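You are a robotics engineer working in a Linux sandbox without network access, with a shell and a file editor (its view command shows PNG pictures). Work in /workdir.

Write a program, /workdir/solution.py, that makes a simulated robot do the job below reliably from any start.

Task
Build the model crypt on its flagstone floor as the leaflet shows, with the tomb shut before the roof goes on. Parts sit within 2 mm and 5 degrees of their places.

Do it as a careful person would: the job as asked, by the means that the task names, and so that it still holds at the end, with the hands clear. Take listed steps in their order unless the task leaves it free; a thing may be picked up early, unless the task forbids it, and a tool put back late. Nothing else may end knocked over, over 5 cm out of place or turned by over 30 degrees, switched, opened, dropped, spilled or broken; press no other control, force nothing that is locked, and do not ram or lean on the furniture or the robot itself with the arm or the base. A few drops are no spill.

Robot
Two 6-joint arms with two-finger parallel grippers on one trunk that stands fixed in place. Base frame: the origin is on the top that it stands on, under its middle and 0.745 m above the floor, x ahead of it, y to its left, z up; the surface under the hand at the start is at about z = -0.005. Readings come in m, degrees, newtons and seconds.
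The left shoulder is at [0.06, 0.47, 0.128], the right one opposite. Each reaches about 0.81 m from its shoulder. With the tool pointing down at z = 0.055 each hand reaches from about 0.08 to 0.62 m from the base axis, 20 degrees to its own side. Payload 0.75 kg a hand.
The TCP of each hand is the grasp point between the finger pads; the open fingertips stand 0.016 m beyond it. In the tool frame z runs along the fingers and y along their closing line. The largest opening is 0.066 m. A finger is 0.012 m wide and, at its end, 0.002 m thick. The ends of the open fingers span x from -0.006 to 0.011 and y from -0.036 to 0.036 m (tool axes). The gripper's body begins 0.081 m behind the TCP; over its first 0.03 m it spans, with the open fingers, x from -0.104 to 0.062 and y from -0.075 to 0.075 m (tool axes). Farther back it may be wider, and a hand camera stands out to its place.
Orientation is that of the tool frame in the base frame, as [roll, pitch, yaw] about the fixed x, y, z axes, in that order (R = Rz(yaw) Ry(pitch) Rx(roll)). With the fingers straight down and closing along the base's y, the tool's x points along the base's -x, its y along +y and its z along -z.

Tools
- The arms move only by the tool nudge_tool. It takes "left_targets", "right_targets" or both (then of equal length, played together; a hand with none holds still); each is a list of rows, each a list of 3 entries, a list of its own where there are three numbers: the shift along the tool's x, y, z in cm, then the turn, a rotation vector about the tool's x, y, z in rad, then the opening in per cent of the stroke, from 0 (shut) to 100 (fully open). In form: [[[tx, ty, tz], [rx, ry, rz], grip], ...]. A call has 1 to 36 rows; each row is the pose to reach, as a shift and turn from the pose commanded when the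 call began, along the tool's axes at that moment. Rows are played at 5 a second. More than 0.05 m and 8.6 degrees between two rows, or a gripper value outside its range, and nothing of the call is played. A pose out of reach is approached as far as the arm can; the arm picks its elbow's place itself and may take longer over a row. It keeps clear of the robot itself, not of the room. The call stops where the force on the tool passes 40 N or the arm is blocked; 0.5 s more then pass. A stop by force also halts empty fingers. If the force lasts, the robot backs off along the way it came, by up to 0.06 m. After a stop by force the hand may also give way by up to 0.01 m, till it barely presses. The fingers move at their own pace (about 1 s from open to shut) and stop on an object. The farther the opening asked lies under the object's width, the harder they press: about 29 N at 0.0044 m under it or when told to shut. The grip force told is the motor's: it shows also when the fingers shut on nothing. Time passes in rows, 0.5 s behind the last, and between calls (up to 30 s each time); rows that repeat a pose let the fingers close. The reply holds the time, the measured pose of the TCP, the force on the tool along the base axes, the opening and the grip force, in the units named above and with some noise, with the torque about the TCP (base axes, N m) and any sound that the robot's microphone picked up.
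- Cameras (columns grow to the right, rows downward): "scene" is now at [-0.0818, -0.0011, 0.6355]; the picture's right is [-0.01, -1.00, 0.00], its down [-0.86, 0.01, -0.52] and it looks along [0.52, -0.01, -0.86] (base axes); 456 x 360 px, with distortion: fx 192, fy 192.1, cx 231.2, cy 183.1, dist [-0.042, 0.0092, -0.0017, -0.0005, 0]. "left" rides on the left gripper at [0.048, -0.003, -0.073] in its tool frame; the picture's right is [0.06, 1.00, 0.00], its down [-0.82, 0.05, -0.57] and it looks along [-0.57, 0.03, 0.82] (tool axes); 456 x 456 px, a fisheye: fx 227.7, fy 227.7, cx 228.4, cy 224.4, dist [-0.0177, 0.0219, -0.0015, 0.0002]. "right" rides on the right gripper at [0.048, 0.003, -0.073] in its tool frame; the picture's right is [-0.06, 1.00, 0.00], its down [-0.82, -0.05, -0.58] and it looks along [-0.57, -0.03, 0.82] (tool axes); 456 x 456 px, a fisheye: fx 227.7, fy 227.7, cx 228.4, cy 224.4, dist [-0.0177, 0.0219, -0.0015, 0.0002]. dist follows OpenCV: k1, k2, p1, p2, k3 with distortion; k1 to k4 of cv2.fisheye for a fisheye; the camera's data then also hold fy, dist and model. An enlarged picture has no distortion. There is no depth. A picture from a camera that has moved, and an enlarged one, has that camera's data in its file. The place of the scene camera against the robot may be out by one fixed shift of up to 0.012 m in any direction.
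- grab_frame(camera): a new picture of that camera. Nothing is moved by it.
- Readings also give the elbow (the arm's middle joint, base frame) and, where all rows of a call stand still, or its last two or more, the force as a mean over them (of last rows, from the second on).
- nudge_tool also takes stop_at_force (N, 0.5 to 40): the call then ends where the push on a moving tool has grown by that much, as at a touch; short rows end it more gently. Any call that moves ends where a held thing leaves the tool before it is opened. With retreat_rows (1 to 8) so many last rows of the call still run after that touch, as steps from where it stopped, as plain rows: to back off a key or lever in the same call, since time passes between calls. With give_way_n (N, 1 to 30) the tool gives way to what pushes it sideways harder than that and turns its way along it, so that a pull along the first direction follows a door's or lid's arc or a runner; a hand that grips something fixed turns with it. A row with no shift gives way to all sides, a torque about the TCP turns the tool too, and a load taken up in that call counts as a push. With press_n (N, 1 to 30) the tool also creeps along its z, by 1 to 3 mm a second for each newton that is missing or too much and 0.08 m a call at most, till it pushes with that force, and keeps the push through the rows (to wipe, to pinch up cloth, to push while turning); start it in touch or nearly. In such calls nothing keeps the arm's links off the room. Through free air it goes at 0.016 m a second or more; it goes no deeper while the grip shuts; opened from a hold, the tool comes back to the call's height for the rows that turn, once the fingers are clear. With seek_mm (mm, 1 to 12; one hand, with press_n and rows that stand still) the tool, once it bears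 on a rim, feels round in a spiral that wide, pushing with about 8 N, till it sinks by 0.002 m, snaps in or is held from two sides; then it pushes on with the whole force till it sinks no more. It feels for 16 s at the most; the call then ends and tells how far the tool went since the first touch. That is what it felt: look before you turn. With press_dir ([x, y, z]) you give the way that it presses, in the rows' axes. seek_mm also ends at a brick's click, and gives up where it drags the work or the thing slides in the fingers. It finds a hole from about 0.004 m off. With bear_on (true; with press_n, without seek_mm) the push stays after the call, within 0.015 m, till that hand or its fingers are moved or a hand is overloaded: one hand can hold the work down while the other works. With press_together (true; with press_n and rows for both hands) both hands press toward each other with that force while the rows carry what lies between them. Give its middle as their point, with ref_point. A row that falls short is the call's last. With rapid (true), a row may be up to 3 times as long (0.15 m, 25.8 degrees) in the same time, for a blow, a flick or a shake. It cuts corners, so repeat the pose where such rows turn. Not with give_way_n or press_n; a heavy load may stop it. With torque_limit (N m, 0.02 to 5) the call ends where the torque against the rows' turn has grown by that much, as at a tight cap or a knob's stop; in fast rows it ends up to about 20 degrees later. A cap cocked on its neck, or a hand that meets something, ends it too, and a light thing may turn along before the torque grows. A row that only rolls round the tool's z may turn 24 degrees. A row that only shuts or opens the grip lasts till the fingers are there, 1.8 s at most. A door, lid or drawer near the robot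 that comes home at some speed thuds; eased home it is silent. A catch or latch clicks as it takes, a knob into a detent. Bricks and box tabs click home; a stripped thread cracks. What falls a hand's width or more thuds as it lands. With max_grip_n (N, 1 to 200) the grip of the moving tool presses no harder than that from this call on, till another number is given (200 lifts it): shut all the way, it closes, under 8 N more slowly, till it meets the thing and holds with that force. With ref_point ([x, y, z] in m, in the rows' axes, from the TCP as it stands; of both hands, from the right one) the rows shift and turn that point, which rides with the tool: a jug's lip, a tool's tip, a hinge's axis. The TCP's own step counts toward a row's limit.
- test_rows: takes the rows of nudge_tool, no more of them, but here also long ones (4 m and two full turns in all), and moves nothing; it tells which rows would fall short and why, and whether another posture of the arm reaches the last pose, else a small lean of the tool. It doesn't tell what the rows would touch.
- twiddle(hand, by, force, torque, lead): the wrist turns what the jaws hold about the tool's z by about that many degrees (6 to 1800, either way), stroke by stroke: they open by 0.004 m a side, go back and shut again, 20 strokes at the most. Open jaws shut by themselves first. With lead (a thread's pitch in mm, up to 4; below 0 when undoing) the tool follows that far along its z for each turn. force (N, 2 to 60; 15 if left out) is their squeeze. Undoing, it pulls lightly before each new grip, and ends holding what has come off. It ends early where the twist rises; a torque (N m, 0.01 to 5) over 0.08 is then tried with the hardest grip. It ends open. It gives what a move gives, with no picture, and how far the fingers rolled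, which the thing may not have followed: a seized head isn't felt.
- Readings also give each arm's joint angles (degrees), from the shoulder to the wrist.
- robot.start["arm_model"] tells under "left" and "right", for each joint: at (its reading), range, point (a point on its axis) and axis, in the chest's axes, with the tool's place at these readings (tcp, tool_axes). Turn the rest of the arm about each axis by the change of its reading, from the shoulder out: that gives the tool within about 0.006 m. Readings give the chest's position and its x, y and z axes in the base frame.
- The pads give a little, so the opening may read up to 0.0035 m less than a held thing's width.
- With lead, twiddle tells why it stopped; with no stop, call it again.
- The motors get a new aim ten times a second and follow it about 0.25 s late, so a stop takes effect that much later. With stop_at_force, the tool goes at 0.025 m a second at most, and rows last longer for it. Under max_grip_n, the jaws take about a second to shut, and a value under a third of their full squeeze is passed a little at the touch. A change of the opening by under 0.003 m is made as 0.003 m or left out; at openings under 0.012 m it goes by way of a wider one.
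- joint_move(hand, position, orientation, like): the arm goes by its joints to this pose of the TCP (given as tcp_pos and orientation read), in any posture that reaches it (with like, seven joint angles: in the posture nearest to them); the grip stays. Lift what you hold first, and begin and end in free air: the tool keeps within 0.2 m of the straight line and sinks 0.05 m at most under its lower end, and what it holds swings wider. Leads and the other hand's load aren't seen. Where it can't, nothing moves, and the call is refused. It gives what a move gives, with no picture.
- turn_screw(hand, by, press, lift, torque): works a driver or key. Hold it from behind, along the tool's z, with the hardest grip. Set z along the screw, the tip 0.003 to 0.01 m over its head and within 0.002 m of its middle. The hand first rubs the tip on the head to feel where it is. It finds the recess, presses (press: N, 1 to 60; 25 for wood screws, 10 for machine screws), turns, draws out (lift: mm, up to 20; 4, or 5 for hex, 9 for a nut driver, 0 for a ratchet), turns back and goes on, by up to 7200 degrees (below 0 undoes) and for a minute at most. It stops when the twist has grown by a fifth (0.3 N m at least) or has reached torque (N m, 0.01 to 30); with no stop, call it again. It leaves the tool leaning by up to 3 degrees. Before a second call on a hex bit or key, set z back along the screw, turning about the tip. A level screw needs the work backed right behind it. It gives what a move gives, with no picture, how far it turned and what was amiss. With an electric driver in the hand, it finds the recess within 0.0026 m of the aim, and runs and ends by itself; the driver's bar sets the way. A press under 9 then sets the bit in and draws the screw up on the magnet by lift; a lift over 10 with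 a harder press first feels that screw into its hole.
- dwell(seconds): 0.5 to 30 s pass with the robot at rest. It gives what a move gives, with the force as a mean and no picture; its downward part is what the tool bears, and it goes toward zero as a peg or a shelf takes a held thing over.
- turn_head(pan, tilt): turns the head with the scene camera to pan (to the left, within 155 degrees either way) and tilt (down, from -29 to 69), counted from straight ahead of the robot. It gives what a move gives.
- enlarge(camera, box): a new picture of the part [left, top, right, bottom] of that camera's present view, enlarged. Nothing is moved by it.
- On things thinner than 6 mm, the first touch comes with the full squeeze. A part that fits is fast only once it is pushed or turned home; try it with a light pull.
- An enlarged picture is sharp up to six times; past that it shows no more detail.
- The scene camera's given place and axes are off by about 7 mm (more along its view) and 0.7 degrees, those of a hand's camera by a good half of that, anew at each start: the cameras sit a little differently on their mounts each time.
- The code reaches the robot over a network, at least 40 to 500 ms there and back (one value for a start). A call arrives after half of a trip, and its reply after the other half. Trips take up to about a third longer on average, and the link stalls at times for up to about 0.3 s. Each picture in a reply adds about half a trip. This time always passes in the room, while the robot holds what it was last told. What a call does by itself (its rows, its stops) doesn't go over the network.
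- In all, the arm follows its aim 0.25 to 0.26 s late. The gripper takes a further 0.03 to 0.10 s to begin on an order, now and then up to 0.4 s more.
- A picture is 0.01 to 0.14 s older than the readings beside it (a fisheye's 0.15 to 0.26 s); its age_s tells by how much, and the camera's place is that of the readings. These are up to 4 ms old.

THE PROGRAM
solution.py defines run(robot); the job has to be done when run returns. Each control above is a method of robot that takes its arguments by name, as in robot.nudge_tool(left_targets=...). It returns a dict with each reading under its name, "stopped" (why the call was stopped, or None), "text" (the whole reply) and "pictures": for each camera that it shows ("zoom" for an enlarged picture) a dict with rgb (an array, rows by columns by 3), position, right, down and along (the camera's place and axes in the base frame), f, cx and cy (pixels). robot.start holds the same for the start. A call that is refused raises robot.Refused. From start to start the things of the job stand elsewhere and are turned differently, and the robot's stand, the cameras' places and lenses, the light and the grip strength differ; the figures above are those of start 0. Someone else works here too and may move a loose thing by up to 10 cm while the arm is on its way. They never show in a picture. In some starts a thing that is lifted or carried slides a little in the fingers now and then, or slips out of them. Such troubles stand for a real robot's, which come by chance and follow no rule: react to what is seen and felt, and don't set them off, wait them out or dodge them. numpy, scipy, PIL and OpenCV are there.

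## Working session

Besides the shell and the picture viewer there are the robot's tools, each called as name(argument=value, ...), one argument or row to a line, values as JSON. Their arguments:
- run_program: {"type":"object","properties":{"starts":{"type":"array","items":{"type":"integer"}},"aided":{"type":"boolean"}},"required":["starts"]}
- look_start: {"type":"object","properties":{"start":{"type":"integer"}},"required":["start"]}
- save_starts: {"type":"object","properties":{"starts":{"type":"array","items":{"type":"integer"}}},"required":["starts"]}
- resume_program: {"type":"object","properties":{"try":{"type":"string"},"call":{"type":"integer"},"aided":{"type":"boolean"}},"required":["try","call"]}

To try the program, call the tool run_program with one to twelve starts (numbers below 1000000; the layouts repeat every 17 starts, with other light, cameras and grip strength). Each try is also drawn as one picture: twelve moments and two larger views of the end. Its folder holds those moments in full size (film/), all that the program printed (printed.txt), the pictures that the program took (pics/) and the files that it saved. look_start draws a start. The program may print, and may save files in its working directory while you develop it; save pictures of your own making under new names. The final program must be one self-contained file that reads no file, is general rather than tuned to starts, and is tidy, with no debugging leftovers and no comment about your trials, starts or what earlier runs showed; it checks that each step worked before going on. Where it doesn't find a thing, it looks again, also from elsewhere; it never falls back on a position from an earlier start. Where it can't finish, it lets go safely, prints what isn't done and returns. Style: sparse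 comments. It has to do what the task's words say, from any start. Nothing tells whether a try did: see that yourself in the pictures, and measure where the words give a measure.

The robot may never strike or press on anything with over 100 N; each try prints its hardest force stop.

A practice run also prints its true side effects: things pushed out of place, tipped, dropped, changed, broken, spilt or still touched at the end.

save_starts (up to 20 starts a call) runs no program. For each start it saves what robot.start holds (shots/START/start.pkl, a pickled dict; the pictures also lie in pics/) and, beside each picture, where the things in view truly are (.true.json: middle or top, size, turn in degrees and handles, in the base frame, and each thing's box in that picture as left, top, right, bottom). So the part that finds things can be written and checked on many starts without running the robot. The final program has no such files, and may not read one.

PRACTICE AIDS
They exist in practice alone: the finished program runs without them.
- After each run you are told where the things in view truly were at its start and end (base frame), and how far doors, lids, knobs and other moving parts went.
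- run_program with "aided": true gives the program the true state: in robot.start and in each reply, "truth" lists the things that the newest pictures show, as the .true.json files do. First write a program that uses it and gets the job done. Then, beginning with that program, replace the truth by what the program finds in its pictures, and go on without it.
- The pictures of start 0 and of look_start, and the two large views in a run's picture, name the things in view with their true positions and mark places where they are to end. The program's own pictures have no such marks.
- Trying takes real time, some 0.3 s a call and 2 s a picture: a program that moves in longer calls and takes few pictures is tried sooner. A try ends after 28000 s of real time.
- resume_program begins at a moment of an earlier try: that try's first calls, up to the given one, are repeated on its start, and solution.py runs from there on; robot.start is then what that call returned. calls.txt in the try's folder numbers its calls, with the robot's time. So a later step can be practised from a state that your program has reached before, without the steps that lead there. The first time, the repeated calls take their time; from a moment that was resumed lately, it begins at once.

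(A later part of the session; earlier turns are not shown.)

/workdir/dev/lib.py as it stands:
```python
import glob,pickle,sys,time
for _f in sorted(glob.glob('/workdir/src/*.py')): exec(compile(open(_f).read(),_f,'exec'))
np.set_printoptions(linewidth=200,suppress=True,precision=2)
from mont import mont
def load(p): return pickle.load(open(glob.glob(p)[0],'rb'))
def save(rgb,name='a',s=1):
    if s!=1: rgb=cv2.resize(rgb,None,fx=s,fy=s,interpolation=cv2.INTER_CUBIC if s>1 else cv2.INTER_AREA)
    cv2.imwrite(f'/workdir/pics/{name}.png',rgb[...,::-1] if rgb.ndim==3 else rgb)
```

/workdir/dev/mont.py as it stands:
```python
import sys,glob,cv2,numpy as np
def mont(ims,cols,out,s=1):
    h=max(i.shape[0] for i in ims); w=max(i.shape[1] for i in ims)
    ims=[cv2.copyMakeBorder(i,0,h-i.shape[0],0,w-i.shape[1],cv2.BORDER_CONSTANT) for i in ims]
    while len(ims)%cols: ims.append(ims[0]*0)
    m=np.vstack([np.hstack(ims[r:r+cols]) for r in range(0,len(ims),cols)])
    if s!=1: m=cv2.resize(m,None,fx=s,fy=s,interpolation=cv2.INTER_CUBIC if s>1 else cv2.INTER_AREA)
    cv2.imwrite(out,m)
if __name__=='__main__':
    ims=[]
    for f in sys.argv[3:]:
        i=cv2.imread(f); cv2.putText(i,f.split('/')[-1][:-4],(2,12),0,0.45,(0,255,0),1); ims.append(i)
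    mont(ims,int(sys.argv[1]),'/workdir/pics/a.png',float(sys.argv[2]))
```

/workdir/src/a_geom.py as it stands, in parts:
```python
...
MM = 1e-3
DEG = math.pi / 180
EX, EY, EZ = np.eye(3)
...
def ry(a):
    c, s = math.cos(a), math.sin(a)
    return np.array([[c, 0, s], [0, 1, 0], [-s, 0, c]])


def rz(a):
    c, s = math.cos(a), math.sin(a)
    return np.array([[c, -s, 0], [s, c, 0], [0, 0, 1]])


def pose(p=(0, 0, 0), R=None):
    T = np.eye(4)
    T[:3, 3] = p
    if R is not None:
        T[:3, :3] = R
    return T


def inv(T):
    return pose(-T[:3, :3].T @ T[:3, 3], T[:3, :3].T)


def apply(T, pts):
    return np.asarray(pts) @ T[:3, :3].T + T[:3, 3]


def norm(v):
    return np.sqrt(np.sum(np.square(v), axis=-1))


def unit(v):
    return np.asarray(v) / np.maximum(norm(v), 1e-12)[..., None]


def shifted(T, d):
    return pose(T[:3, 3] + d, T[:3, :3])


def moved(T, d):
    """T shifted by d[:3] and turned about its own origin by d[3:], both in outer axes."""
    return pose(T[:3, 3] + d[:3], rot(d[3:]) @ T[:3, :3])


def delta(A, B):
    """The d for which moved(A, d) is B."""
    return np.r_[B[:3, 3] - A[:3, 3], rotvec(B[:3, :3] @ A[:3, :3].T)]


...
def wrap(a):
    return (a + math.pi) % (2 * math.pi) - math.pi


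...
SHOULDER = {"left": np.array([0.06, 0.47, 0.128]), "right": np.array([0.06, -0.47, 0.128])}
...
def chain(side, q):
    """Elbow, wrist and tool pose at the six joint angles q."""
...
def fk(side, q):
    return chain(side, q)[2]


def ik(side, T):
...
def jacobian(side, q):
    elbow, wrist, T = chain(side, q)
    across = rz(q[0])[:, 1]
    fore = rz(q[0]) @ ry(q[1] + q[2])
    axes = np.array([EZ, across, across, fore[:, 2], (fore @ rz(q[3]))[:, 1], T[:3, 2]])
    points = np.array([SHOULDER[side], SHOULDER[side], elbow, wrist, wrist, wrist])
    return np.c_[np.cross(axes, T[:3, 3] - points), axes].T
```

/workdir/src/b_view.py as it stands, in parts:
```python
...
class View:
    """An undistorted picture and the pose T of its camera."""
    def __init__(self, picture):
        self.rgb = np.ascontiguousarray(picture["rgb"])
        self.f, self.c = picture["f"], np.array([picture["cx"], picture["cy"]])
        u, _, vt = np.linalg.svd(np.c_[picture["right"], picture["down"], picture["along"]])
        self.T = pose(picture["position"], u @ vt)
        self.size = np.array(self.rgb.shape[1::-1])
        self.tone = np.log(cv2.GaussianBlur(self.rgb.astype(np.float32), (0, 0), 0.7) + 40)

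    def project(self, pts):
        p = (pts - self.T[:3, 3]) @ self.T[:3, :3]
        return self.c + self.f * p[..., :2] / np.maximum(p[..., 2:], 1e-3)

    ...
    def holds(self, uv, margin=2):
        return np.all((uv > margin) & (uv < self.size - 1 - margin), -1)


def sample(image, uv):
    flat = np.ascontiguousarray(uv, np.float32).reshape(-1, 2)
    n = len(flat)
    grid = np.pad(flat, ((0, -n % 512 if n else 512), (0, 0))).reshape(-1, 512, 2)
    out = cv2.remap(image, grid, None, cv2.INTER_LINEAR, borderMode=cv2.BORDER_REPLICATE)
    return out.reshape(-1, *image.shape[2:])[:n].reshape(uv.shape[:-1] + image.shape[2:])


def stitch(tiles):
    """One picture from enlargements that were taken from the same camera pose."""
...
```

View /workdir/pics/a.png

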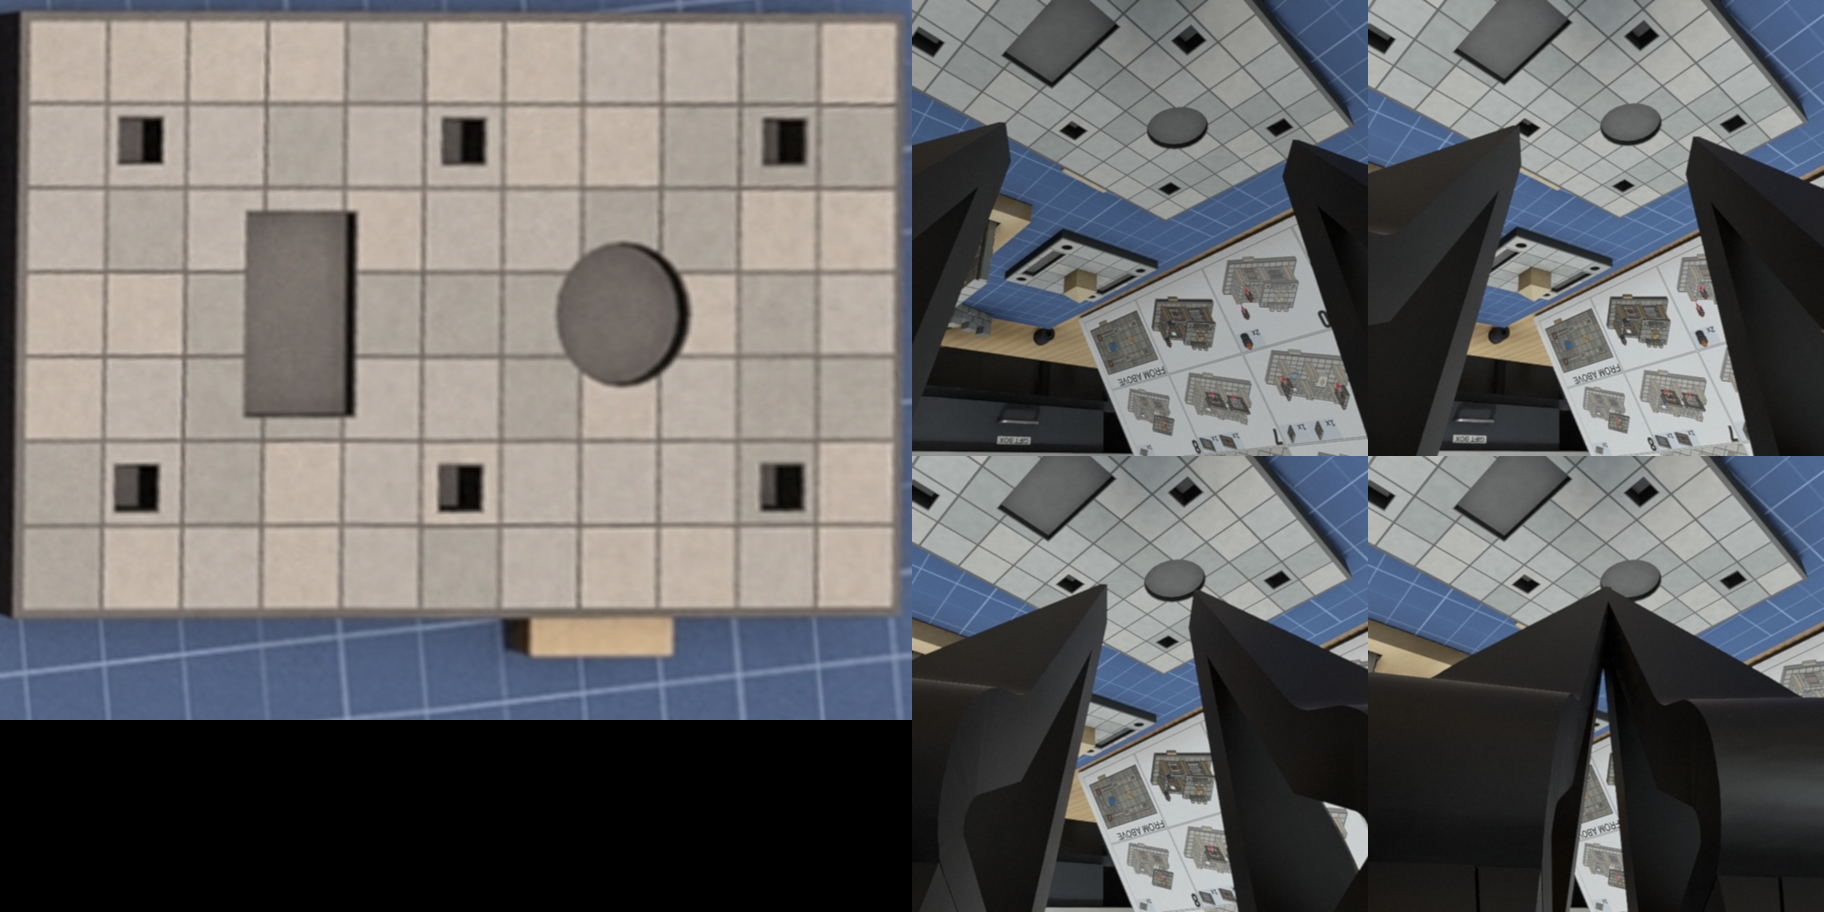

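```bash
cd /workdir; cat > src/c_shape.py <<'E'


# ---------------------------------------------------------------- shapes

class Shape:
    """Convex solids and visible edges, given in mm and kept in m."""

    def __init__(self):
        self.planes, self.corners, self.edges, self.faces, self.cache = [], [], [], [], {}

    def edge(self, a, b, n1=EZ, n2=None, dark=(0, 0, 0), outline=False):
        """dark points to the darker side if that is known; an outline edge shows only as a silhouette."""
        self.edges.append(np.r_[np.multiply(a, MM), np.multiply(b, MM), n1, n1 if n2 is None else n2, dark, outline])

    def patch(self, ring, normal=EZ, inside=0, colour=None):
        """A flat outline whose inside is darker (1), lighter (-1) or either (0)."""
        ring = np.array(ring, float)
        for a, b in zip(ring, np.roll(ring, -1, 0)):
            side = unit(np.cross(normal, b - a))
            self.edge(a, b, normal, dark=side * inside * np.sign(side @ (ring.mean(0) - a)))
        if colour:
            self.faces.append((ring * MM, np.array(normal, float), colour))

    def loft(self, *rings, colour=None, smooth=False, lines=True, skip=()):
        """The convex solid through rings of equally many corners; skip lists rings that show no edge."""
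        rings = np.array(rings, float)
        middle, n = rings.mean((0, 1)), rings.shape[1]

        def face(pts):
            normal = unit(np.cross(pts - pts[0], np.roll(pts, -1, 0) - pts[0]).sum(0))
            normal *= np.sign(normal @ (pts.mean(0) - middle))
            planes.append(np.r_[normal, (rings @ normal).max() * MM])
            if colour:
                self.faces.append((pts * MM, normal, colour))
            return normal

        planes = []
        bands = [[face(rings[0])] * n]
        for a, b in zip(rings, rings[1:]):
            bands.append([face(np.array([a[i - 1], a[i], b[i], b[i - 1]])) for i in range(n)])
        bands.append([face(rings[-1])] * n)
        for k, i in itertools.product(range(len(rings) * lines), range(n)):
            if k not in skip:
                soft = bands[k][i] @ bands[k + 1][i] > 0.85
                self.edge(rings[k, i - 1], rings[k, i], bands[k][i], bands[k + 1][i], outline=soft)
            if k:
                self.edge(rings[k - 1, i], rings[k, i], bands[k][i], bands[k][(i + 1) % n], outline=smooth)
        self.planes.append(np.array(planes))
        self.corners.append(rings.reshape(-1, 3) * MM)
        return self

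    def box(self, x, y, z, **how):
        return self.loft(*[[(x[0], y[0], h), (x[1], y[0], h), (x[1], y[1], h), (x[0], y[1], h)] for h in z], **how)

    def done(self):
        most = max(len(p) for p in self.planes)
        self.stack = np.array([np.r_[p, np.repeat(p[:1], most - len(p), 0)] for p in self.planes], np.float32)
        self.vertices = np.concatenate(self.corners)
        self.low, self.high = self.vertices.min(0), self.vertices.max(0)
        self.middle, self.radius = (self.low + self.high) / 2, norm(self.high - self.low) / 2
        return self

    def marks(self, spacing):
        """Points along the edges: place, tangent, both face normals, dark side, outline flag."""
        level = round(2 * math.log2(max(spacing, 0.4 * MM) / MM))
        if level not in self.cache:
            e = np.array(self.edges)
            count = np.maximum(np.round(norm(e[:, 3:6] - e[:, :3]) / (MM * 2 ** (level / 2))), 1).astype(int)
            t = np.concatenate([(np.arange(n) + 0.5) / n for n in count])[:, None]
            e = np.repeat(e, count, 0)
            self.cache[level] = np.c_[e[:, :3] * (1 - t) + e[:, 3:6] * t, unit(e[:, 3:6] - e[:, :3]), e[:, 6:]]
        return self.cache[level]

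    def hides(self, eye, pts, grow=-0.08 * MM):
        """Which of the points lie behind this shape as seen from eye (all in its own frame)."""
        d = pts - eye
        t = np.clip(d @ (self.middle - eye) / np.sum(d * d, 1), 0, 1)
        near = np.flatnonzero(norm(eye + d * t[:, None] - self.middle) < self.radius + abs(grow))
        hidden = np.zeros(len(pts), bool)
        for planes in self.planes if len(near) else ():
            room = (planes[:, 3] + grow - planes[:, :3] @ eye)[:, None]
            rate = planes[:, :3] @ d[near].T + 1e-15
            t = room / rate
            hidden[near] |= np.where(rate < 0, t, 0).max(0) < np.where(rate > 0, t, 1).min(0)
        return hidden

    def distance(self, pts):
        """A lower bound of each point's distance from the shape; negative inside."""
        return np.min([(p[:, :3] @ pts.T - p[:, 3:]).max(0) for p in self.planes], 0)

    def seen(self, eye, spacing):
        m = self.marks(spacing)
        sight = unit(eye - m[:, :3])
        a, b = np.sum(sight * m[:, 6:9], 1), np.sum(sight * m[:, 9:12], 1)
        m = m[np.where(m[:, 15] > 0, a * b < 0, np.maximum(a, b) > 0.1)]
        return m[~self.hides(eye, m[:, :3])]


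def oblong(w, d, z, at=(0, 0)):
    return [(at[0] + x * w / 2, at[1] + y * d / 2, z) for x, y in ((-1, -1), (1, -1), (1, 1), (-1, 1))]


def circle(r, z, at=(0, 0), n=24):
    return [(at[0] + r * math.cos(a), at[1] + r * math.sin(a), z) for a in np.arange(n) * 2 * math.pi / n]


def upright(x, z, y):
    return [(x[0], y, z[0]), (x[1], y, z[0]), (x[1], y, z[1]), (x[0], y, z[1])]
E
cat > src/e_fit.py <<'E'


# ---------------------------------------------------------------- fitting shapes to edges

def spread(shift, turn, axes=None):
    """Square root of a pose covariance, from deviations in mm and degrees along the given axes."""
    axes = np.eye(3) if axes is None else axes
    return np.kron(np.eye(2), axes) * np.r_[np.ones(3) * shift * MM, np.ones(3) * turn * DEG]


def carried(L, arm):
    """The spread L of a rigid motion, taken at a point that lies arm away."""
    return np.r_[L[:3] + np.cross(L[3:].T, arm).T, L[3:]]


def root(C):
    w, v = np.linalg.eigh(C)
    return v * np.sqrt(np.maximum(w, 0))


class Edges:
    """The edges that a picture shows across the visible marks of a shape at the pose T."""

    def __init__(self, view, shape, T, reach, cover=(), count=500):
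        eye = view.T[:3, 3]
        pixel = norm(apply(T, shape.middle) - eye) / view.f
        m = shape.seen(apply(inv(T), eye), max(3 * pixel, shape.radius / 60))
        pts = apply(T, m[:, :3])
        uv = view.project(pts)
        along = view.project(pts + m[:, 3:6] @ T[:3, :3].T * pixel) - uv
        keep = view.holds(uv, 3) & ((pts - eye) @ view.T[:3, 2] > 0.02) & (norm(along) > 0.12)
        for other, P, grow in cover:
            Q = inv(P)
            keep[keep] = ~other.hides(apply(Q, eye), apply(Q, pts[keep]), grow)
        keep = np.flatnonzero(keep)
        self.share = len(keep) / max(len(m), 1)
        if len(keep) > count:
            keep = keep[np.linspace(0, len(keep) - 1, count).astype(int)]
        self.n, self.reach = len(keep), reach
        self.marks, self.uv, pts, along = m[keep], uv[keep], pts[keep], along[keep]
        self.weight, along = np.minimum(norm(along), 1), unit(along)
        self.normal = np.c_[-along[:, 1], along[:, 0]]
        p = (pts - eye) @ view.T[:3, :3]
        g = np.c_[self.normal, -np.sum(self.normal * p[:, :2], 1) / p[:, 2]] * view.f / p[:, 2:] @ view.T[:3, :3].T
        self.J = np.c_[g, np.cross(pts - T[:3, 3], g)]
        dark = np.sign(np.sum(g * (self.marks[:, 12:15] @ T[:3, :3].T), 1))

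        s = np.arange(-reach - 2, reach + 3)
        grid = self.uv[:, None, None] + s[:, None] * self.normal[:, None, None]
        rows = sample(view.soft, grid + np.array([-1.5, 0, 1.5])[:, None, None] * along[:, None, None])
        profile = rows.mean(1)
        slope = (profile[:, 2:] - profile[:, :-2]) / 2
        power = norm(slope)
        lengthwise = norm(rows[:, 2, 2:-2] - rows[:, 0, 2:-2]) / 3
        a, b, c = power[:, :-2], power[:, 1:-1], power[:, 2:]
        peak = (b > a) & (b >= c) & (slope[:, 1:-1].sum(2) * dark[:, None] <= 0)
        faint = view.grain + profile[:, 2:-2].mean(2) / 80
        strength = peak * b ** 2 / (b ** 2 + faint ** 2 + 3 * lengthwise ** 2) * (0.7 + 0.3 * b / (b + 15))
        halo = cv2.dilate(np.ascontiguousarray(b), np.ones((1, 9))) if self.n else b
        strength *= np.minimum(1, 4 * b / (halo + 1e-6))
        where = s[2:-2] + (a - c) / np.minimum(2 * (a - 2 * b + c), -1e-6) * peak
        best = np.argsort(-strength, 1)[:, :3 + reach // 3]
        self.at, self.strength = np.take_along_axis(where, best, 1), np.take_along_axis(strength, best, 1)

    def support(self, d, blur):
        return self.strength * np.exp(-0.5 * ((self.at - (self.J @ d)[:, None]) / blur) ** 2)

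    def scores(self, D, blur):
        s = np.arange(-2 * self.reach - 1, 2 * self.reach + 2, dtype=np.float32) / 2
        table = (self.strength[..., None] * np.exp(-0.5 * ((self.at[..., None] - s) / blur) ** 2)).max(1)
        table[:, [0, -1]] = 0
        column = np.clip(2 * (self.J @ D) + len(s) // 2 + 0.5, 0, len(s) - 1).astype(int)
        return self.weight @ np.take_along_axis(table, column, 1)

    def equations(self, d, blur):
        w = self.support(d, blur)
        total = w.sum(1)
        aim = (w * self.at).sum(1) / (total + 1e-9)
        JW = self.J.T * self.weight * total / (total + 0.25)
        return JW @ self.J, JW @ aim


class Fit:
    """The pose near T, within the spread L, at which a shape's edges lie best on those of the pictures.

    sights lists pairs of a view and what covers it. score is the share of the visible edges that was found.
    """

    def __init__(self, shape, T, L, sights, search=True):
        self.T, self.score, self.n, self.share, self.L = T, 0.0, 0, 0.0, L
        x = np.zeros(L.shape[1])
        rng = np.random.default_rng(0)

        def gather(reach, count):
            found = [Edges(view, shape, moved(T, L @ x), reach, cover, count) for view, cover in sights]
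            return [e for e in found if e.n >= 8]

        def settle(y, blurs):
            for blur in blurs:
                H, b = map(sum, zip(*[e.equations(L @ (y - x), blur) for e in found]))
                H, b = L.T @ H @ L / (2 * blur) ** 2, L.T @ b / (2 * blur) ** 2
                y = np.linalg.solve(H + np.eye(len(x)), b + H @ x)
            return y, H + np.eye(len(x))

        def merit(y):
            return sum(e.weight @ e.support(L @ (y - x), 1.0).max(1) for e in found) / total - 0.004 * y @ y

        found = gather(4, 300)
        width = np.eye(len(x))
        for _ in range(2 * search):
            if not found:
                return
            doubt = max(np.percentile(norm(e.J @ L @ width), 85) for e in found)
            if doubt < 1.2:
                break
            found = gather(int(min(3 * doubt + 3, 60)), 300)
            total = sum(e.weight.sum() for e in found)
            Y = x[:, None] + 1.2 * width @ rng.normal(size=(len(x), 1200))
            Y[:, 0] = x
            metric = sum((e.J @ L).T @ (e.J @ L) for e in found) / sum(e.n for e in found)
            for blur in np.geomspace(np.clip(doubt / 3, 1.5, 5), 1.2, 4):
                value = sum(e.scores(L @ (Y - x[:, None]), blur) for e in found) / total - 0.004 * np.sum(Y * Y, 0)
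                Y = Y[:, np.argsort(-value)[:300]]
                Z, elite = Y.T @ root(metric), []
                free = np.ones(len(Z), bool)
                while free.any() and len(elite) < 20:
                    elite.append(np.argmax(free))
                    free &= norm(Z - Z[elite[-1]]) > 0.8 * blur
                top = Y[:, elite]
                jitter = root(np.linalg.inv(4 * np.eye(len(x)) + metric * 3 / blur ** 2))
                Y = np.c_[top, np.repeat(top, 30, 1) + jitter @ rng.normal(size=(len(x), 30 * len(elite)))]
            x = max((settle(y, (2, 1.5, 1.2, 1))[0] for y in top.T[:8]), key=merit)
            width = root(np.linalg.inv(np.eye(len(x)) + metric * 40 / doubt ** 2))
        for blurs in ((2, 1.5, 1.2, 1), (1, 0.8, 0.7, 0.7)):
            found = gather(5, 700)
            if not found:
                return
            y, H = settle(x, blurs)
            total = sum(e.weight.sum() for e in found)
            score, x = merit(y) + 0.004 * y @ y, y
        self.T, self.score, self.strain = moved(T, L @ x), score, math.sqrt(x @ x)
        self.n, self.share = sum(e.n for e in found), max(e.share for e in found)
        self.L = L @ root(np.linalg.inv(H))
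E
python3 - <<'E'
s=open('/workdir/src/b_view.py').read()
s=s.replace("""        self.tone = np.log(cv2.GaussianBlur(self.rgb.astype(np.float32), (0, 0), 0.7) + 40)
""","""        self.soft = cv2.GaussianBlur(self.rgb.astype(np.float32), (0, 0), 0.6)
        self.grain = 1 + 0.7 * float(np.percentile(norm(self.soft[2::5, ::5] - self.soft[:-2:5, ::5]), 30))
""")
open('/workdir/src/b_view.py','w').write(s)
E
cat >> dev/lib.py <<'E'
def draw(view,items,s=2,cover=(),img=None,crop=None,gain=1):
    im=cv2.resize(np.clip(view.rgb*float(gain),0,255).astype(np.uint8),None,fx=s,fy=s,interpolation=cv2.INTER_CUBIC) if img is None else img
    allp=[]
    for k,(sh,T) in enumerate(items):
        eye=view.T[:3,3]
        m=sh.seen(apply(inv(T),eye),2.5*norm(T[:3,3]-eye)/view.f); pts=apply(T,m[:,:3])
        for o,P,g in cover: pts=pts[~o.hides(apply(inv(P),eye),apply(inv(P),pts),g)]
        uv=(view.project(pts)+.5)*s-.5; allp.append(uv)
        for u,v in uv.round().astype(int):
            if 0<=u<im.shape[1] and 0<=v<im.shape[0]: im[v,u]=[(255,0,0),(0,255,0),(255,0,255),(255,255,0)][k%4]
    if crop:
        p=np.concatenate(allp); c=((p.min(0)+p.max(0))/2-crop/2).astype(int); c=np.clip(c,0,np.maximum(np.array(im.shape[1::-1])-crop,0))
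        im=im[c[1]:c[1]+crop,c[0]:c[0]+crop]
    return np.ascontiguousarray(im)
def show(ims,cols,name='a',s=1): mont([np.ascontiguousarray(i[...,::-1]) for i in ims],cols,f'/workdir/pics/{name}.png',s)
def rd(r,h): return pose(r[h+'_tcp_pos'],Rotation.from_euler('xyz',r[h+'_orientation'],degrees=True).as_matrix())
def bundle(build,par,free,obs,iters=(3,2,1.5,1,1,.8),prior=1.5):
    """obs: list of [T,L,sights]; estimates par[free]."""
    import copy
    p0=dict(par)
    for blur in iters:
        sh=build(**par); alts=[build(**dict(par,**{k:par[k]+0.01})) for k in free]
        E0=np.array(sh.edges); H=np.eye(len(free))/prior**2; b=np.array([p0[k]-par[k] for k in free])/prior**2; back=[]
        for o in obs:
            T,L,sights=o; A=0; B=0
            for v,cover in sights:
                e=Edges(v,sh,T,int(3*blur+2),cover,3000)
                if e.n<8: continue
                P=e.marks[:,:3]; d=E0[:,3:6]-E0[:,:3]; t=np.clip(np.einsum('nek,ek->ne',P[:,None]-E0[:,:3],d)/np.sum(d*d,1),0,1)
                i=norm(E0[:,:3]+t[...,None]*d-P[:,None]).argmin(1); t=t[np.arange(e.n),i][:,None]
                Jp=np.array([np.sum((((np.array(a.edges)-E0)[i,:3]*(1-t)+(np.array(a.edges)-E0)[i,3:6]*t)@T[:3,:3].T)*e.J[:,:3],1)/0.01 for a in alts]).T
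                e.J=np.c_[e.J@L,Jp]; h,g=e.equations(np.zeros(e.J.shape[1]),blur); A=A+h/(2*blur)**2; B=B+g/(2*blur)**2
            n=L.shape[1]; K=np.linalg.inv(A[:n,:n]+np.eye(n))
            H+=A[n:,n:]-A[n:,:n]@K@A[:n,n:]; b+=B[n:]-A[n:,:n]@K@B[:n]; back.append((K,A[:n,n:],B[:n]))
        dp=np.linalg.solve(H,b)
        for k,d in zip(free,dp): par[k]+=d
        for o,(K,C,B) in zip(obs,back): o[0]=moved(o[0],o[1]@K@(B-C@dp))
    sd=np.sqrt(np.diag(np.linalg.inv(H)))
    print(' '.join('%s=%.2f(%.2f)'%(k,par[k],s) for k,s in zip(free,sd)))
    return build(**par)
E
cat > dev/m1.py <<'E'
from lib import *
def floor(W=220,D=140,H=16,px=19.73,py=19.57,g=0.8,so=11,sx=80,sy=40,wr=16.5,wx=40,tw=27,td=47,tx=-40,s0=22,s1=58,sh=-8,sd=80,tz=0):
    s=Shape().box((-W/2,W/2),(-D/2,D/2),(-H,0)).box((s0,s1),(-sd,-D/2),(-H,sh))
    holes=[(x*sx,y*sy,so,so) for x in (-1,0,1) for y in (-1,1)]+[(tx,0,tw,td)]
    for x,y,w,d in holes: s.patch(oblong(w,d,0,(x,y)),inside=1)
    s.patch(circle(wr,0,(wx,0),32),inside=1)
    for i in range(-5,6):
        for j in range(-3,4): s.patch(oblong(px-g,py-g,tz,(i*px,j*py)),inside=-1)
    s.edges=[e for e in s.edges if not(abs(abs(e[0]+e[3])/2-.04)<.012 and abs(e[1]+e[4])/2<(.021 if e[0]<0 else .0105))]
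    return s.done()
if __name__=='__main__':
  F=floor(); obs=[]; ims=[]
  for k in (30,31,21,27,20):
    o=load(f'../runs/008_start{k}/o.pkl'); t=o['truth'][0]
    T=pose(t['centre'],rz(t['yaw']*DEG))@pose([0,.005,.008])
    v=View(stitch(o['tiles'])); t0=time.time()
    L=spread(8,1)
    f=max((Fit(F,shifted(T,[a,b,0]),spread(5,1),[(v,())]) for a in (-.015,0,.015) for b in (-.015,0,.015)),key=lambda f:f.score)
    print(k,'scene',f.score,delta(T,f.T)/np.r_[[MM]*3,[DEG]*3],norm(f.L)/np.r_[[MM]*3,[DEG]*3],v.grain,time.time()-t0); obs.append([f.T,L,[(v,())]])
    res=[]
    for h,r,p,C in o['hand']:
        v=View(p); L=carried(spread(6,3),T[:3,3]-v.T[:3,3]); rng=np.random.default_rng(1)
        f=max((Fit(F,moved(T,L@rng.normal(size=6)*(i>0)),L*.6,[(v,())]) for i in range(8)),key=lambda f:f.score)
        f=Fit(F,f.T,L,[(v,())],False)
        Ct=T@inv(f.T)@v.T
        print(h,'%.2f'%f.score,delta(v.T,Ct)/np.r_[[MM]*3,[DEG]*3],(ik(h,rd(r,h))/DEG).round())  if k==30 else print('%.2f'%f.score,end=' ')
        res.append((h,r,v.T,f.T,f.score,C,f.L))
        if f.score>.45: obs.append([f.T,L,[(v,())]])
    pickle.dump((T,res),open(f'cal{k}.pkl','wb'))
  import inspect
  par={k:v.default for k,v in inspect.signature(floor).parameters.items()}
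  F=bundle(floor,par,[k for k in par if k!='sx'],obs[::2],(1.5,1,.8))
  show([draw(o[2][0][0],[(F,o[0])]) for o in obs[1:3]],2)
E
cd dev; python3 m1.py
```

```text
30 scene 0.6121144852163399 [12.48  2.99 -2.14 -0.46 -0.53 -0.12] [0.48 0.12 0.75 0.18 0.14 0.06] 2.206672561168671 0.33547043800354004
left 0.55 [-2.93  2.46  2.02  2.01 -2.83 -0.91] [-70.  22.  81.   8.  56. -21.]
left 0.55 [-3.28  1.41  1.35  3.23 -1.97 -0.77] [-51.  34.  56. -25.  82. -16.]
left 0.58 [ 3.48 -0.17  1.06  3.44 -1.74 -1.35] [-55.  30.  70. -19.  62. 146.]
left 0.50 [-0.46  4.25  6.17  1.66 -2.92 -0.42] [-73.  22.  77.  17.  63.  36.]
left 0.55 [-4.79 -0.49 -0.37  3.05 -1.92 -1.58] [-53.  22.  80. -27.  59. -53.]
left 0.51 [ 3.31  3.88  3.38  3.03 -1.81 -0.76] [-57.  26.  67. -12.  69.  95.]
left 0.53 [-3.55  3.31  1.37  2.56 -2.27 -1.27] [-62.  19.  84.  -8.  54. -16.]
right 0.63 [-3.71  3.11  3.16  0.47 -4.21  3.99] [ 69. -13. 122. -20.  49.  30.]
right 0.63 [-1.55  3.07  3.78  0.2  -4.23  2.99] [ 60.  17.  79.  -6.  85. -17.]
right 0.66 [-5.66  3.39  2.01  0.23 -4.01  3.67] [ 67.   4. 100. -14.  66.  52.]
right 0.65 [-5.12  2.89  2.37  0.33 -4.12  3.61] [ 68.   2. 101. -15.  66.  44.]
right 0.62 [-1.93  8.39  8.99  0.48 -4.15  3.01] [  60.   12.   83.   -7.   80. -109.]
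right 0.61 [-0.19  1.48  0.55 -0.81 -4.59  2.65] [ 43.  14.  89.  17.  75. -52.]
right 0.65 [-10.82   4.8    4.59  -2.54  -3.     2.66] [ 78.   4. 108. -33.  58. 178.]
31 scene 0.6717575838654363 [-7.31 -3.12 -1.73 -0.05  0.89  0.64] [0.55 0.06 0.7  0.14 0.1  0.05] 1.8870071172714233 0.35984325408935547
0.63 0.62 0.60 0.63 0.58 0.67 0.63 0.64 0.66 0.61 0.64 0.58 0.60 0.62 21 scene 0.6382826488360144 [ 7.24  4.65  1.26  0.23 -0.16  0.5 ] [0.47 0.07 0.57 0.14 0.13 0.09] 1.9261731505393982 0.3426978588104248
0.60 0.65 0.66 0.66 0.69 0.68 0.64 0.61 0.61 0.58 0.56 0.59 0.57 0.61 27 scene 0.5891308318310584 [-5.35  1.65 12.95  0.28 -0.08  0.57] [0.56 0.07 0.77 0.17 0.14 0.06] 2.202455425262451 0.3516080379486084
0.62 0.61 0.67 0.58 0.59 0.62 0.63 0.64 0.66 0.64 0.63 0.61 0.63 0.63 20 scene 0.5497790120577856 [-0.59  6.18  1.06  0.04  0.14  0.48] [0.63 0.09 0.74 0.17 0.16 0.12] 2.381201839447021 0.32297325134277344
0.57 0.60 0.55 0.57 0.53 0.55 0.58 0.58 0.61 0.69 0.60 0.59 0.62 0.62 Traceback (most recent call last):
  File "/workdir/dev/m1.py", line 32, in <module>
    F=bundle(floor,par,[k for k in par if k!='sx'],obs[::2],(1.5,1,.8))
  File "/workdir/dev/lib.py", line 39, in bundle
    Jp=np.array([np.sum((((np.array(a.edges)-E0)[i,:3]*(1-t)+(np.array(a.edges)-E0)[i,3:6]*t)@T[:3,:3].T)*e.J[:,:3],1)/0.01 for a in alts]).T
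                           ~~~~~~~~~~~~~~~~~^~~
ValueError: operands could not be broadcast together with shapes (370,16) (368,16) 
```

View /workdir/pics/a.png

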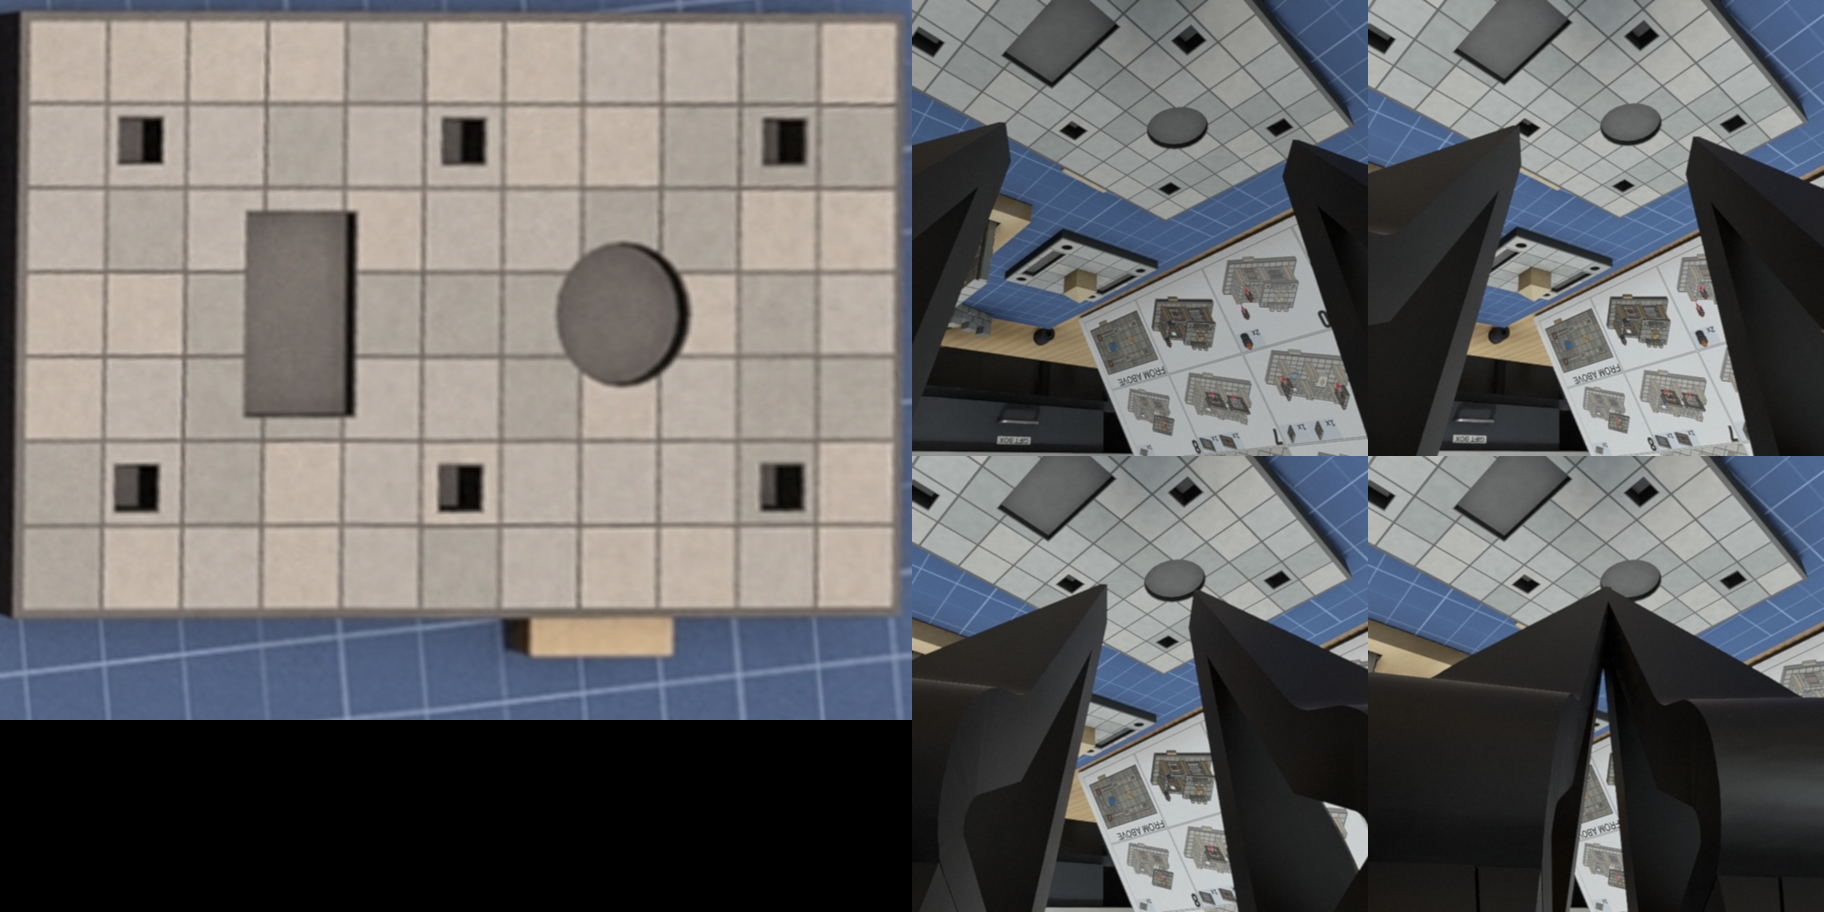

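```bash
cd /workdir/dev; sed -i 's/-.04)<.012/-.04)<.0112/; s/(.021 if e\[0\]<0 else .0105)/(.021 if e[0]<0 else .0108)/' m1.py; python3 m1.py | tail -1 | grep -o 'W=.*'; cat > c1.py <<'E'
from lib import *
from scipy.optimize import least_squares
U=np.r_[[MM]*3,[DEG]*3]
def grav(h,q):
    e,w,T=chain(h,q); J=jacobian(h,q); ax=J[3:].T; s=SHOULDER[h]
    ms=[(1,0.8,(s+e)/2+(e-s)*.2),(2,0.8,(e+w)/2),(5,1.0,w+0.1*T[:3,2])]
    pts=[s,s,e,w,w,w]
    return np.array([sum(ax[j]@np.cross(c-pts[j],-9.8*m*EZ) for k,m,c in ms if k>=j) for j in range(6)])
for k in (30,31,21,27,20):
    T,res=pickle.load(open(f'cal{k}.pkl','rb'))
    def resid(x,show=False):
        F=moved(T,x[:6]*U*[.4,.4,.4,0,0,.3]); out=[]
        for h,r,VT,fT,sc,C,L in res:
            p=x[6:25] if h=='left' else x[25:]
            q=ik(h,rd(r,h)); M=inv(rd(r,h))@VT; g=grav(h,q)
            qq=q+p[:6]*2*DEG; qq[1:5]+=p[6:10]*g[1:5]*DEG*[.3,.5,2,2]
            A=fk(h,qq)@moved(M,p[10:16]*U*[3,3,3,.4,.4,.4]); A=shifted(A,p[16:19]*MM*.01)
            d=delta(A@inv(VT)@fT,F)/U; out.append(d/[.5,.5,.5,.15,.15,.15])
            if show and k in(30,31): print(h,d)
        return np.r_[np.ravel(out),x]
    s=least_squares(resid,np.zeros(44)); r=resid(s.x,True)[:-44].reshape(-1,6)*[.5,.5,.5,.15,.15,.15]
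    print(k,'rms',r.std(0))
    for p in (s.x[6:25],s.x[25:]): print('  off',p[:6]*2,'comp',p[6:10]*[.3,.5,2,2],'mount',p[10:16]*[3,3,3,.4,.4,.4])
E
python3 c1.py
```

```text
W=219.15(0.11) D=139.07(0.08) H=15.67(0.11) px=19.63(0.01) py=19.45(0.01) g=1.55(0.01) so=10.89(0.05) sy=40.00(0.04) wr=16.77(0.04) wx=39.96(0.05) tw=27.64(0.08) td=47.59(0.11) tx=-40.08(0.04) s0=22.10(0.10) s1=57.63(0.09) sh=-5.97(0.12) sd=79.80(0.06) tz=0.94(0.03)
left [ 0.08 -0.15 -0.25  0.16 -0.04 -0.05]
left [-0.22 -0.15  0.35  0.04  0.02  0.01]
left [ 0.28 -0.16 -0.25  0.16 -0.04  0.11]
left [-0.14  0.19 -0.42  0.1   0.    0.01]
left [-0.06  0.15  0.12  0.03 -0.16  0.06]
left [-0.08 -0.59  0.18 -0.04  0.05  0.03]
left [ 0.07  0.29  0.52  0.05 -0.12  0.05]
right [-1.05 -0.33  0.14  0.18  0.05  0.13]
right [ 1.13 -0.51 -0.04 -0.15 -0.39  0.02]
right [-3.45  1.43 -0.51  0.3   0.24  0.15]
right [-3.02  0.14 -0.38  0.22  0.16  0.11]
right [ 4.27  4.94 -0.82  0.4  -1.08  0.09]
right [ 0.23  2.37 -2.09 -0.21 -0.47  0.38]
right [ 1.54 -7.54  3.24 -1.23 -0.64 -1.28]
30 rms [1.78 2.53 1.09 0.38 0.34 0.37]
  off [-0.92  1.27 -0.77  3.88  1.32 -1.49] comp [-0.06 -0.08 -0.13  0.96] mount [ 3.85 -2.29 -4.39  0.16 -0.19 -0.03]
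  off [ 1.17  1.05 13.49 -3.33 -2.3  -1.73] comp [-0.18 -3.08  0.86 -0.33] mount [ 0.59  1.42 -6.58  0.24 -0.78 -0.09]
left [-0.13  0.11 -0.11 -0.05 -0.04  0.03]
left [-0.34  0.04  0.    0.06 -0.07  0.05]
left [ 0.17  0.1  -0.09  0.05 -0.   -0.01]
left [ 0.01 -0.02 -0.44  0.04 -0.1   0.05]
left [ 0.26 -0.17  0.26 -0.02 -0.03 -0.01]
left [0.15 0.21 0.03 0.04 0.   0.02]
left [-0.26 -0.27  0.26 -0.04 -0.02 -0.03]
right [ 0.03  0.06  0.01  0.    0.01 -0.03]
right [ 0.13  0.3  -0.17 -0.04  0.09  0.01]
right [-0.12  0.07  0.1  -0.02 -0.05  0.01]
right [0.05 0.17 0.03 0.04 0.02 0.01]
right [ 0.01 -0.17 -0.04  0.03  0.01 -0.02]
right [ 0.03 -0.09  0.2  -0.05  0.08 -0.  ]
right [-0.09 -0.24 -0.08  0.01 -0.06 -0.  ]
31 rms [0.16 0.17 0.18 0.04 0.05 0.02]
  off [-1.51 -0.35 -0.38  3.12 -1.13 -2.95] comp [ 0.07  0.08  0.13 -0.29] mount [ 1.4  -4.71  0.77 -0.13 -0.2  -0.05]
  off [ 0.25  0.22 -0.45 -0.62  0.17  2.2 ] comp [ 0.    0.   -0.2   0.31] mount [-0.56 -2.62 -2.53 -0.11 -0.08  0.13]
21 rms [0.25 0.16 0.18 0.12 0.08 0.09]
  off [ 0.77 -0.35  0.05 -1.66  0.54 -0.15] comp [-0.   -0.    0.01  0.03] mount [ 1.32 -5.98 -0.45 -0.28 -0.21  0.08]
  off [ 2.36 -1.8   0.78 -4.05 -3.11  2.64] comp [ 0.09  0.19  0.62 -1.02] mount [ 0.56 -3.13  3.01 -0.04 -0.11  0.16]
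27 rms [0.36 0.37 0.67 0.18 0.14 0.09]
  off [-0.05  0.35  1.28  0.79  1.26  1.15] comp [-0.07 -0.46  0.49  0.89] mount [-3.81  1.83  5.23  0.32  0.06  0.03]
  off [ 0.52 -0.81  0.62 -0.64 -1.25  1.19] comp [0.03 0.03 0.12 0.02] mount [-0.43 -2.1   1.1  -0.13 -0.62  0.08]
20 rms [0.14 0.18 0.11 0.08 0.08 0.05]
  off [ 0.57 -0.13  0.04 -1.3   0.94  0.82] comp [ 0.   -0.01  0.01 -0.16] mount [-5.25 -1.75 -0.58 -0.35 -0.33  0.06]
  off [ 0.68  0.5  -0.01 -2.21  0.93 -0.75] comp [-0.03 -0.13  0.3   0.43] mount [ 5.58  0.99 -7.65 -0.34  0.05 -0.04]
```

```bash
cd /workdir/dev
cat > c2.py <<'E'
from lib import *
def lever(h,q):
    e,w,T=chain(h,q); r=lambda p:(p-SHOULDER[h])@rz(q[0])[:,0]
    c=r(w+0.07*T[:3,2])
    return c+0.8*r(e),c-r(e)
for k in (30,31,21,27,20):
  o=load(f'../runs/008_start{k}/o.pkl'); rows=[]
  for i,(h,r,p,C) in enumerate(o['hand']):
    if i%7==0: prev=ik(h,pose([0.39,SHOULDER[h][1],0.22],ry(math.pi)))
    q=ik(h,rd(r,h)); qc=ik(h,C); rows.append(np.r_[wrap(q-qc)/DEG,(qc-prev)/DEG,lever(h,q)]); prev=qc
  R=np.array(rows); print(k,end=' ')
  for j in range(6):
    for s in (1,-1):
        m=R[:,6+j]*s>2; print('%+.2f(%.2f)'%(R[m,j].mean(),R[m,j].std()),end=' ')
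    print('|',end=' ')
  print(); A=R if k==30 else np.r_[A,R]
for j in (1,2):
    for s in (1,-1):
        m=A[:,6+j]*s>2; print(j,s,np.polyfit(A[m,11+j],A[m,j],1),A[m,11+j].min(),A[m,11+j].max())
E
python3 c2.py
```

```text
30 -0.34(0.07) +0.34(0.10) | +0.49(0.12) +1.50(0.32) | +0.20(0.09) +0.99(0.19) | -0.16(0.15) +0.32(0.15) | +0.10(0.11) +0.11(0.14) | -0.31(0.13) +0.43(0.08) | 
31 -0.22(0.20) +0.21(0.13) | +0.56(0.12) +1.84(0.08) | +0.13(0.16) +1.00(0.16) | -0.20(0.12) +0.18(0.10) | -0.01(0.14) +0.25(0.19) | -0.38(0.14) +0.32(0.18) | 
21 -0.16(0.17) +0.32(0.08) | +0.42(0.14) +1.95(0.13) | +0.11(0.15) +1.17(0.28) | -0.13(0.10) +0.21(0.09) | -0.16(0.28) +0.18(0.22) | -0.41(0.12) +0.27(0.14) | 
27 -0.23(0.10) +0.26(0.10) | +0.51(0.09) +1.66(0.18) | +0.17(0.17) +0.90(0.13) | -0.36(0.13) +0.14(0.16) | +0.01(0.07) +0.25(0.22) | -0.36(0.14) +0.33(0.19) | 
20 -0.16(0.07) +0.20(0.14) | +0.46(0.09) +1.93(0.09) | +0.06(0.12) +1.13(0.20) | -0.26(0.20) +0.16(0.14) | -0.14(0.19) +0.31(0.15) | -0.22(0.16) +0.38(0.24) | 
1 1 [0.59 0.1 ] 0.49983913359043325 0.7597888590076141
1 -1 [2.5  0.29] 0.29729479722748 0.729502341731165
2 1 [ 3.61 -0.99] 0.29354683129368553 0.3246768227918646
2 -1 [0.97 0.73] 0.29726636012922175 0.3206983848010885
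```

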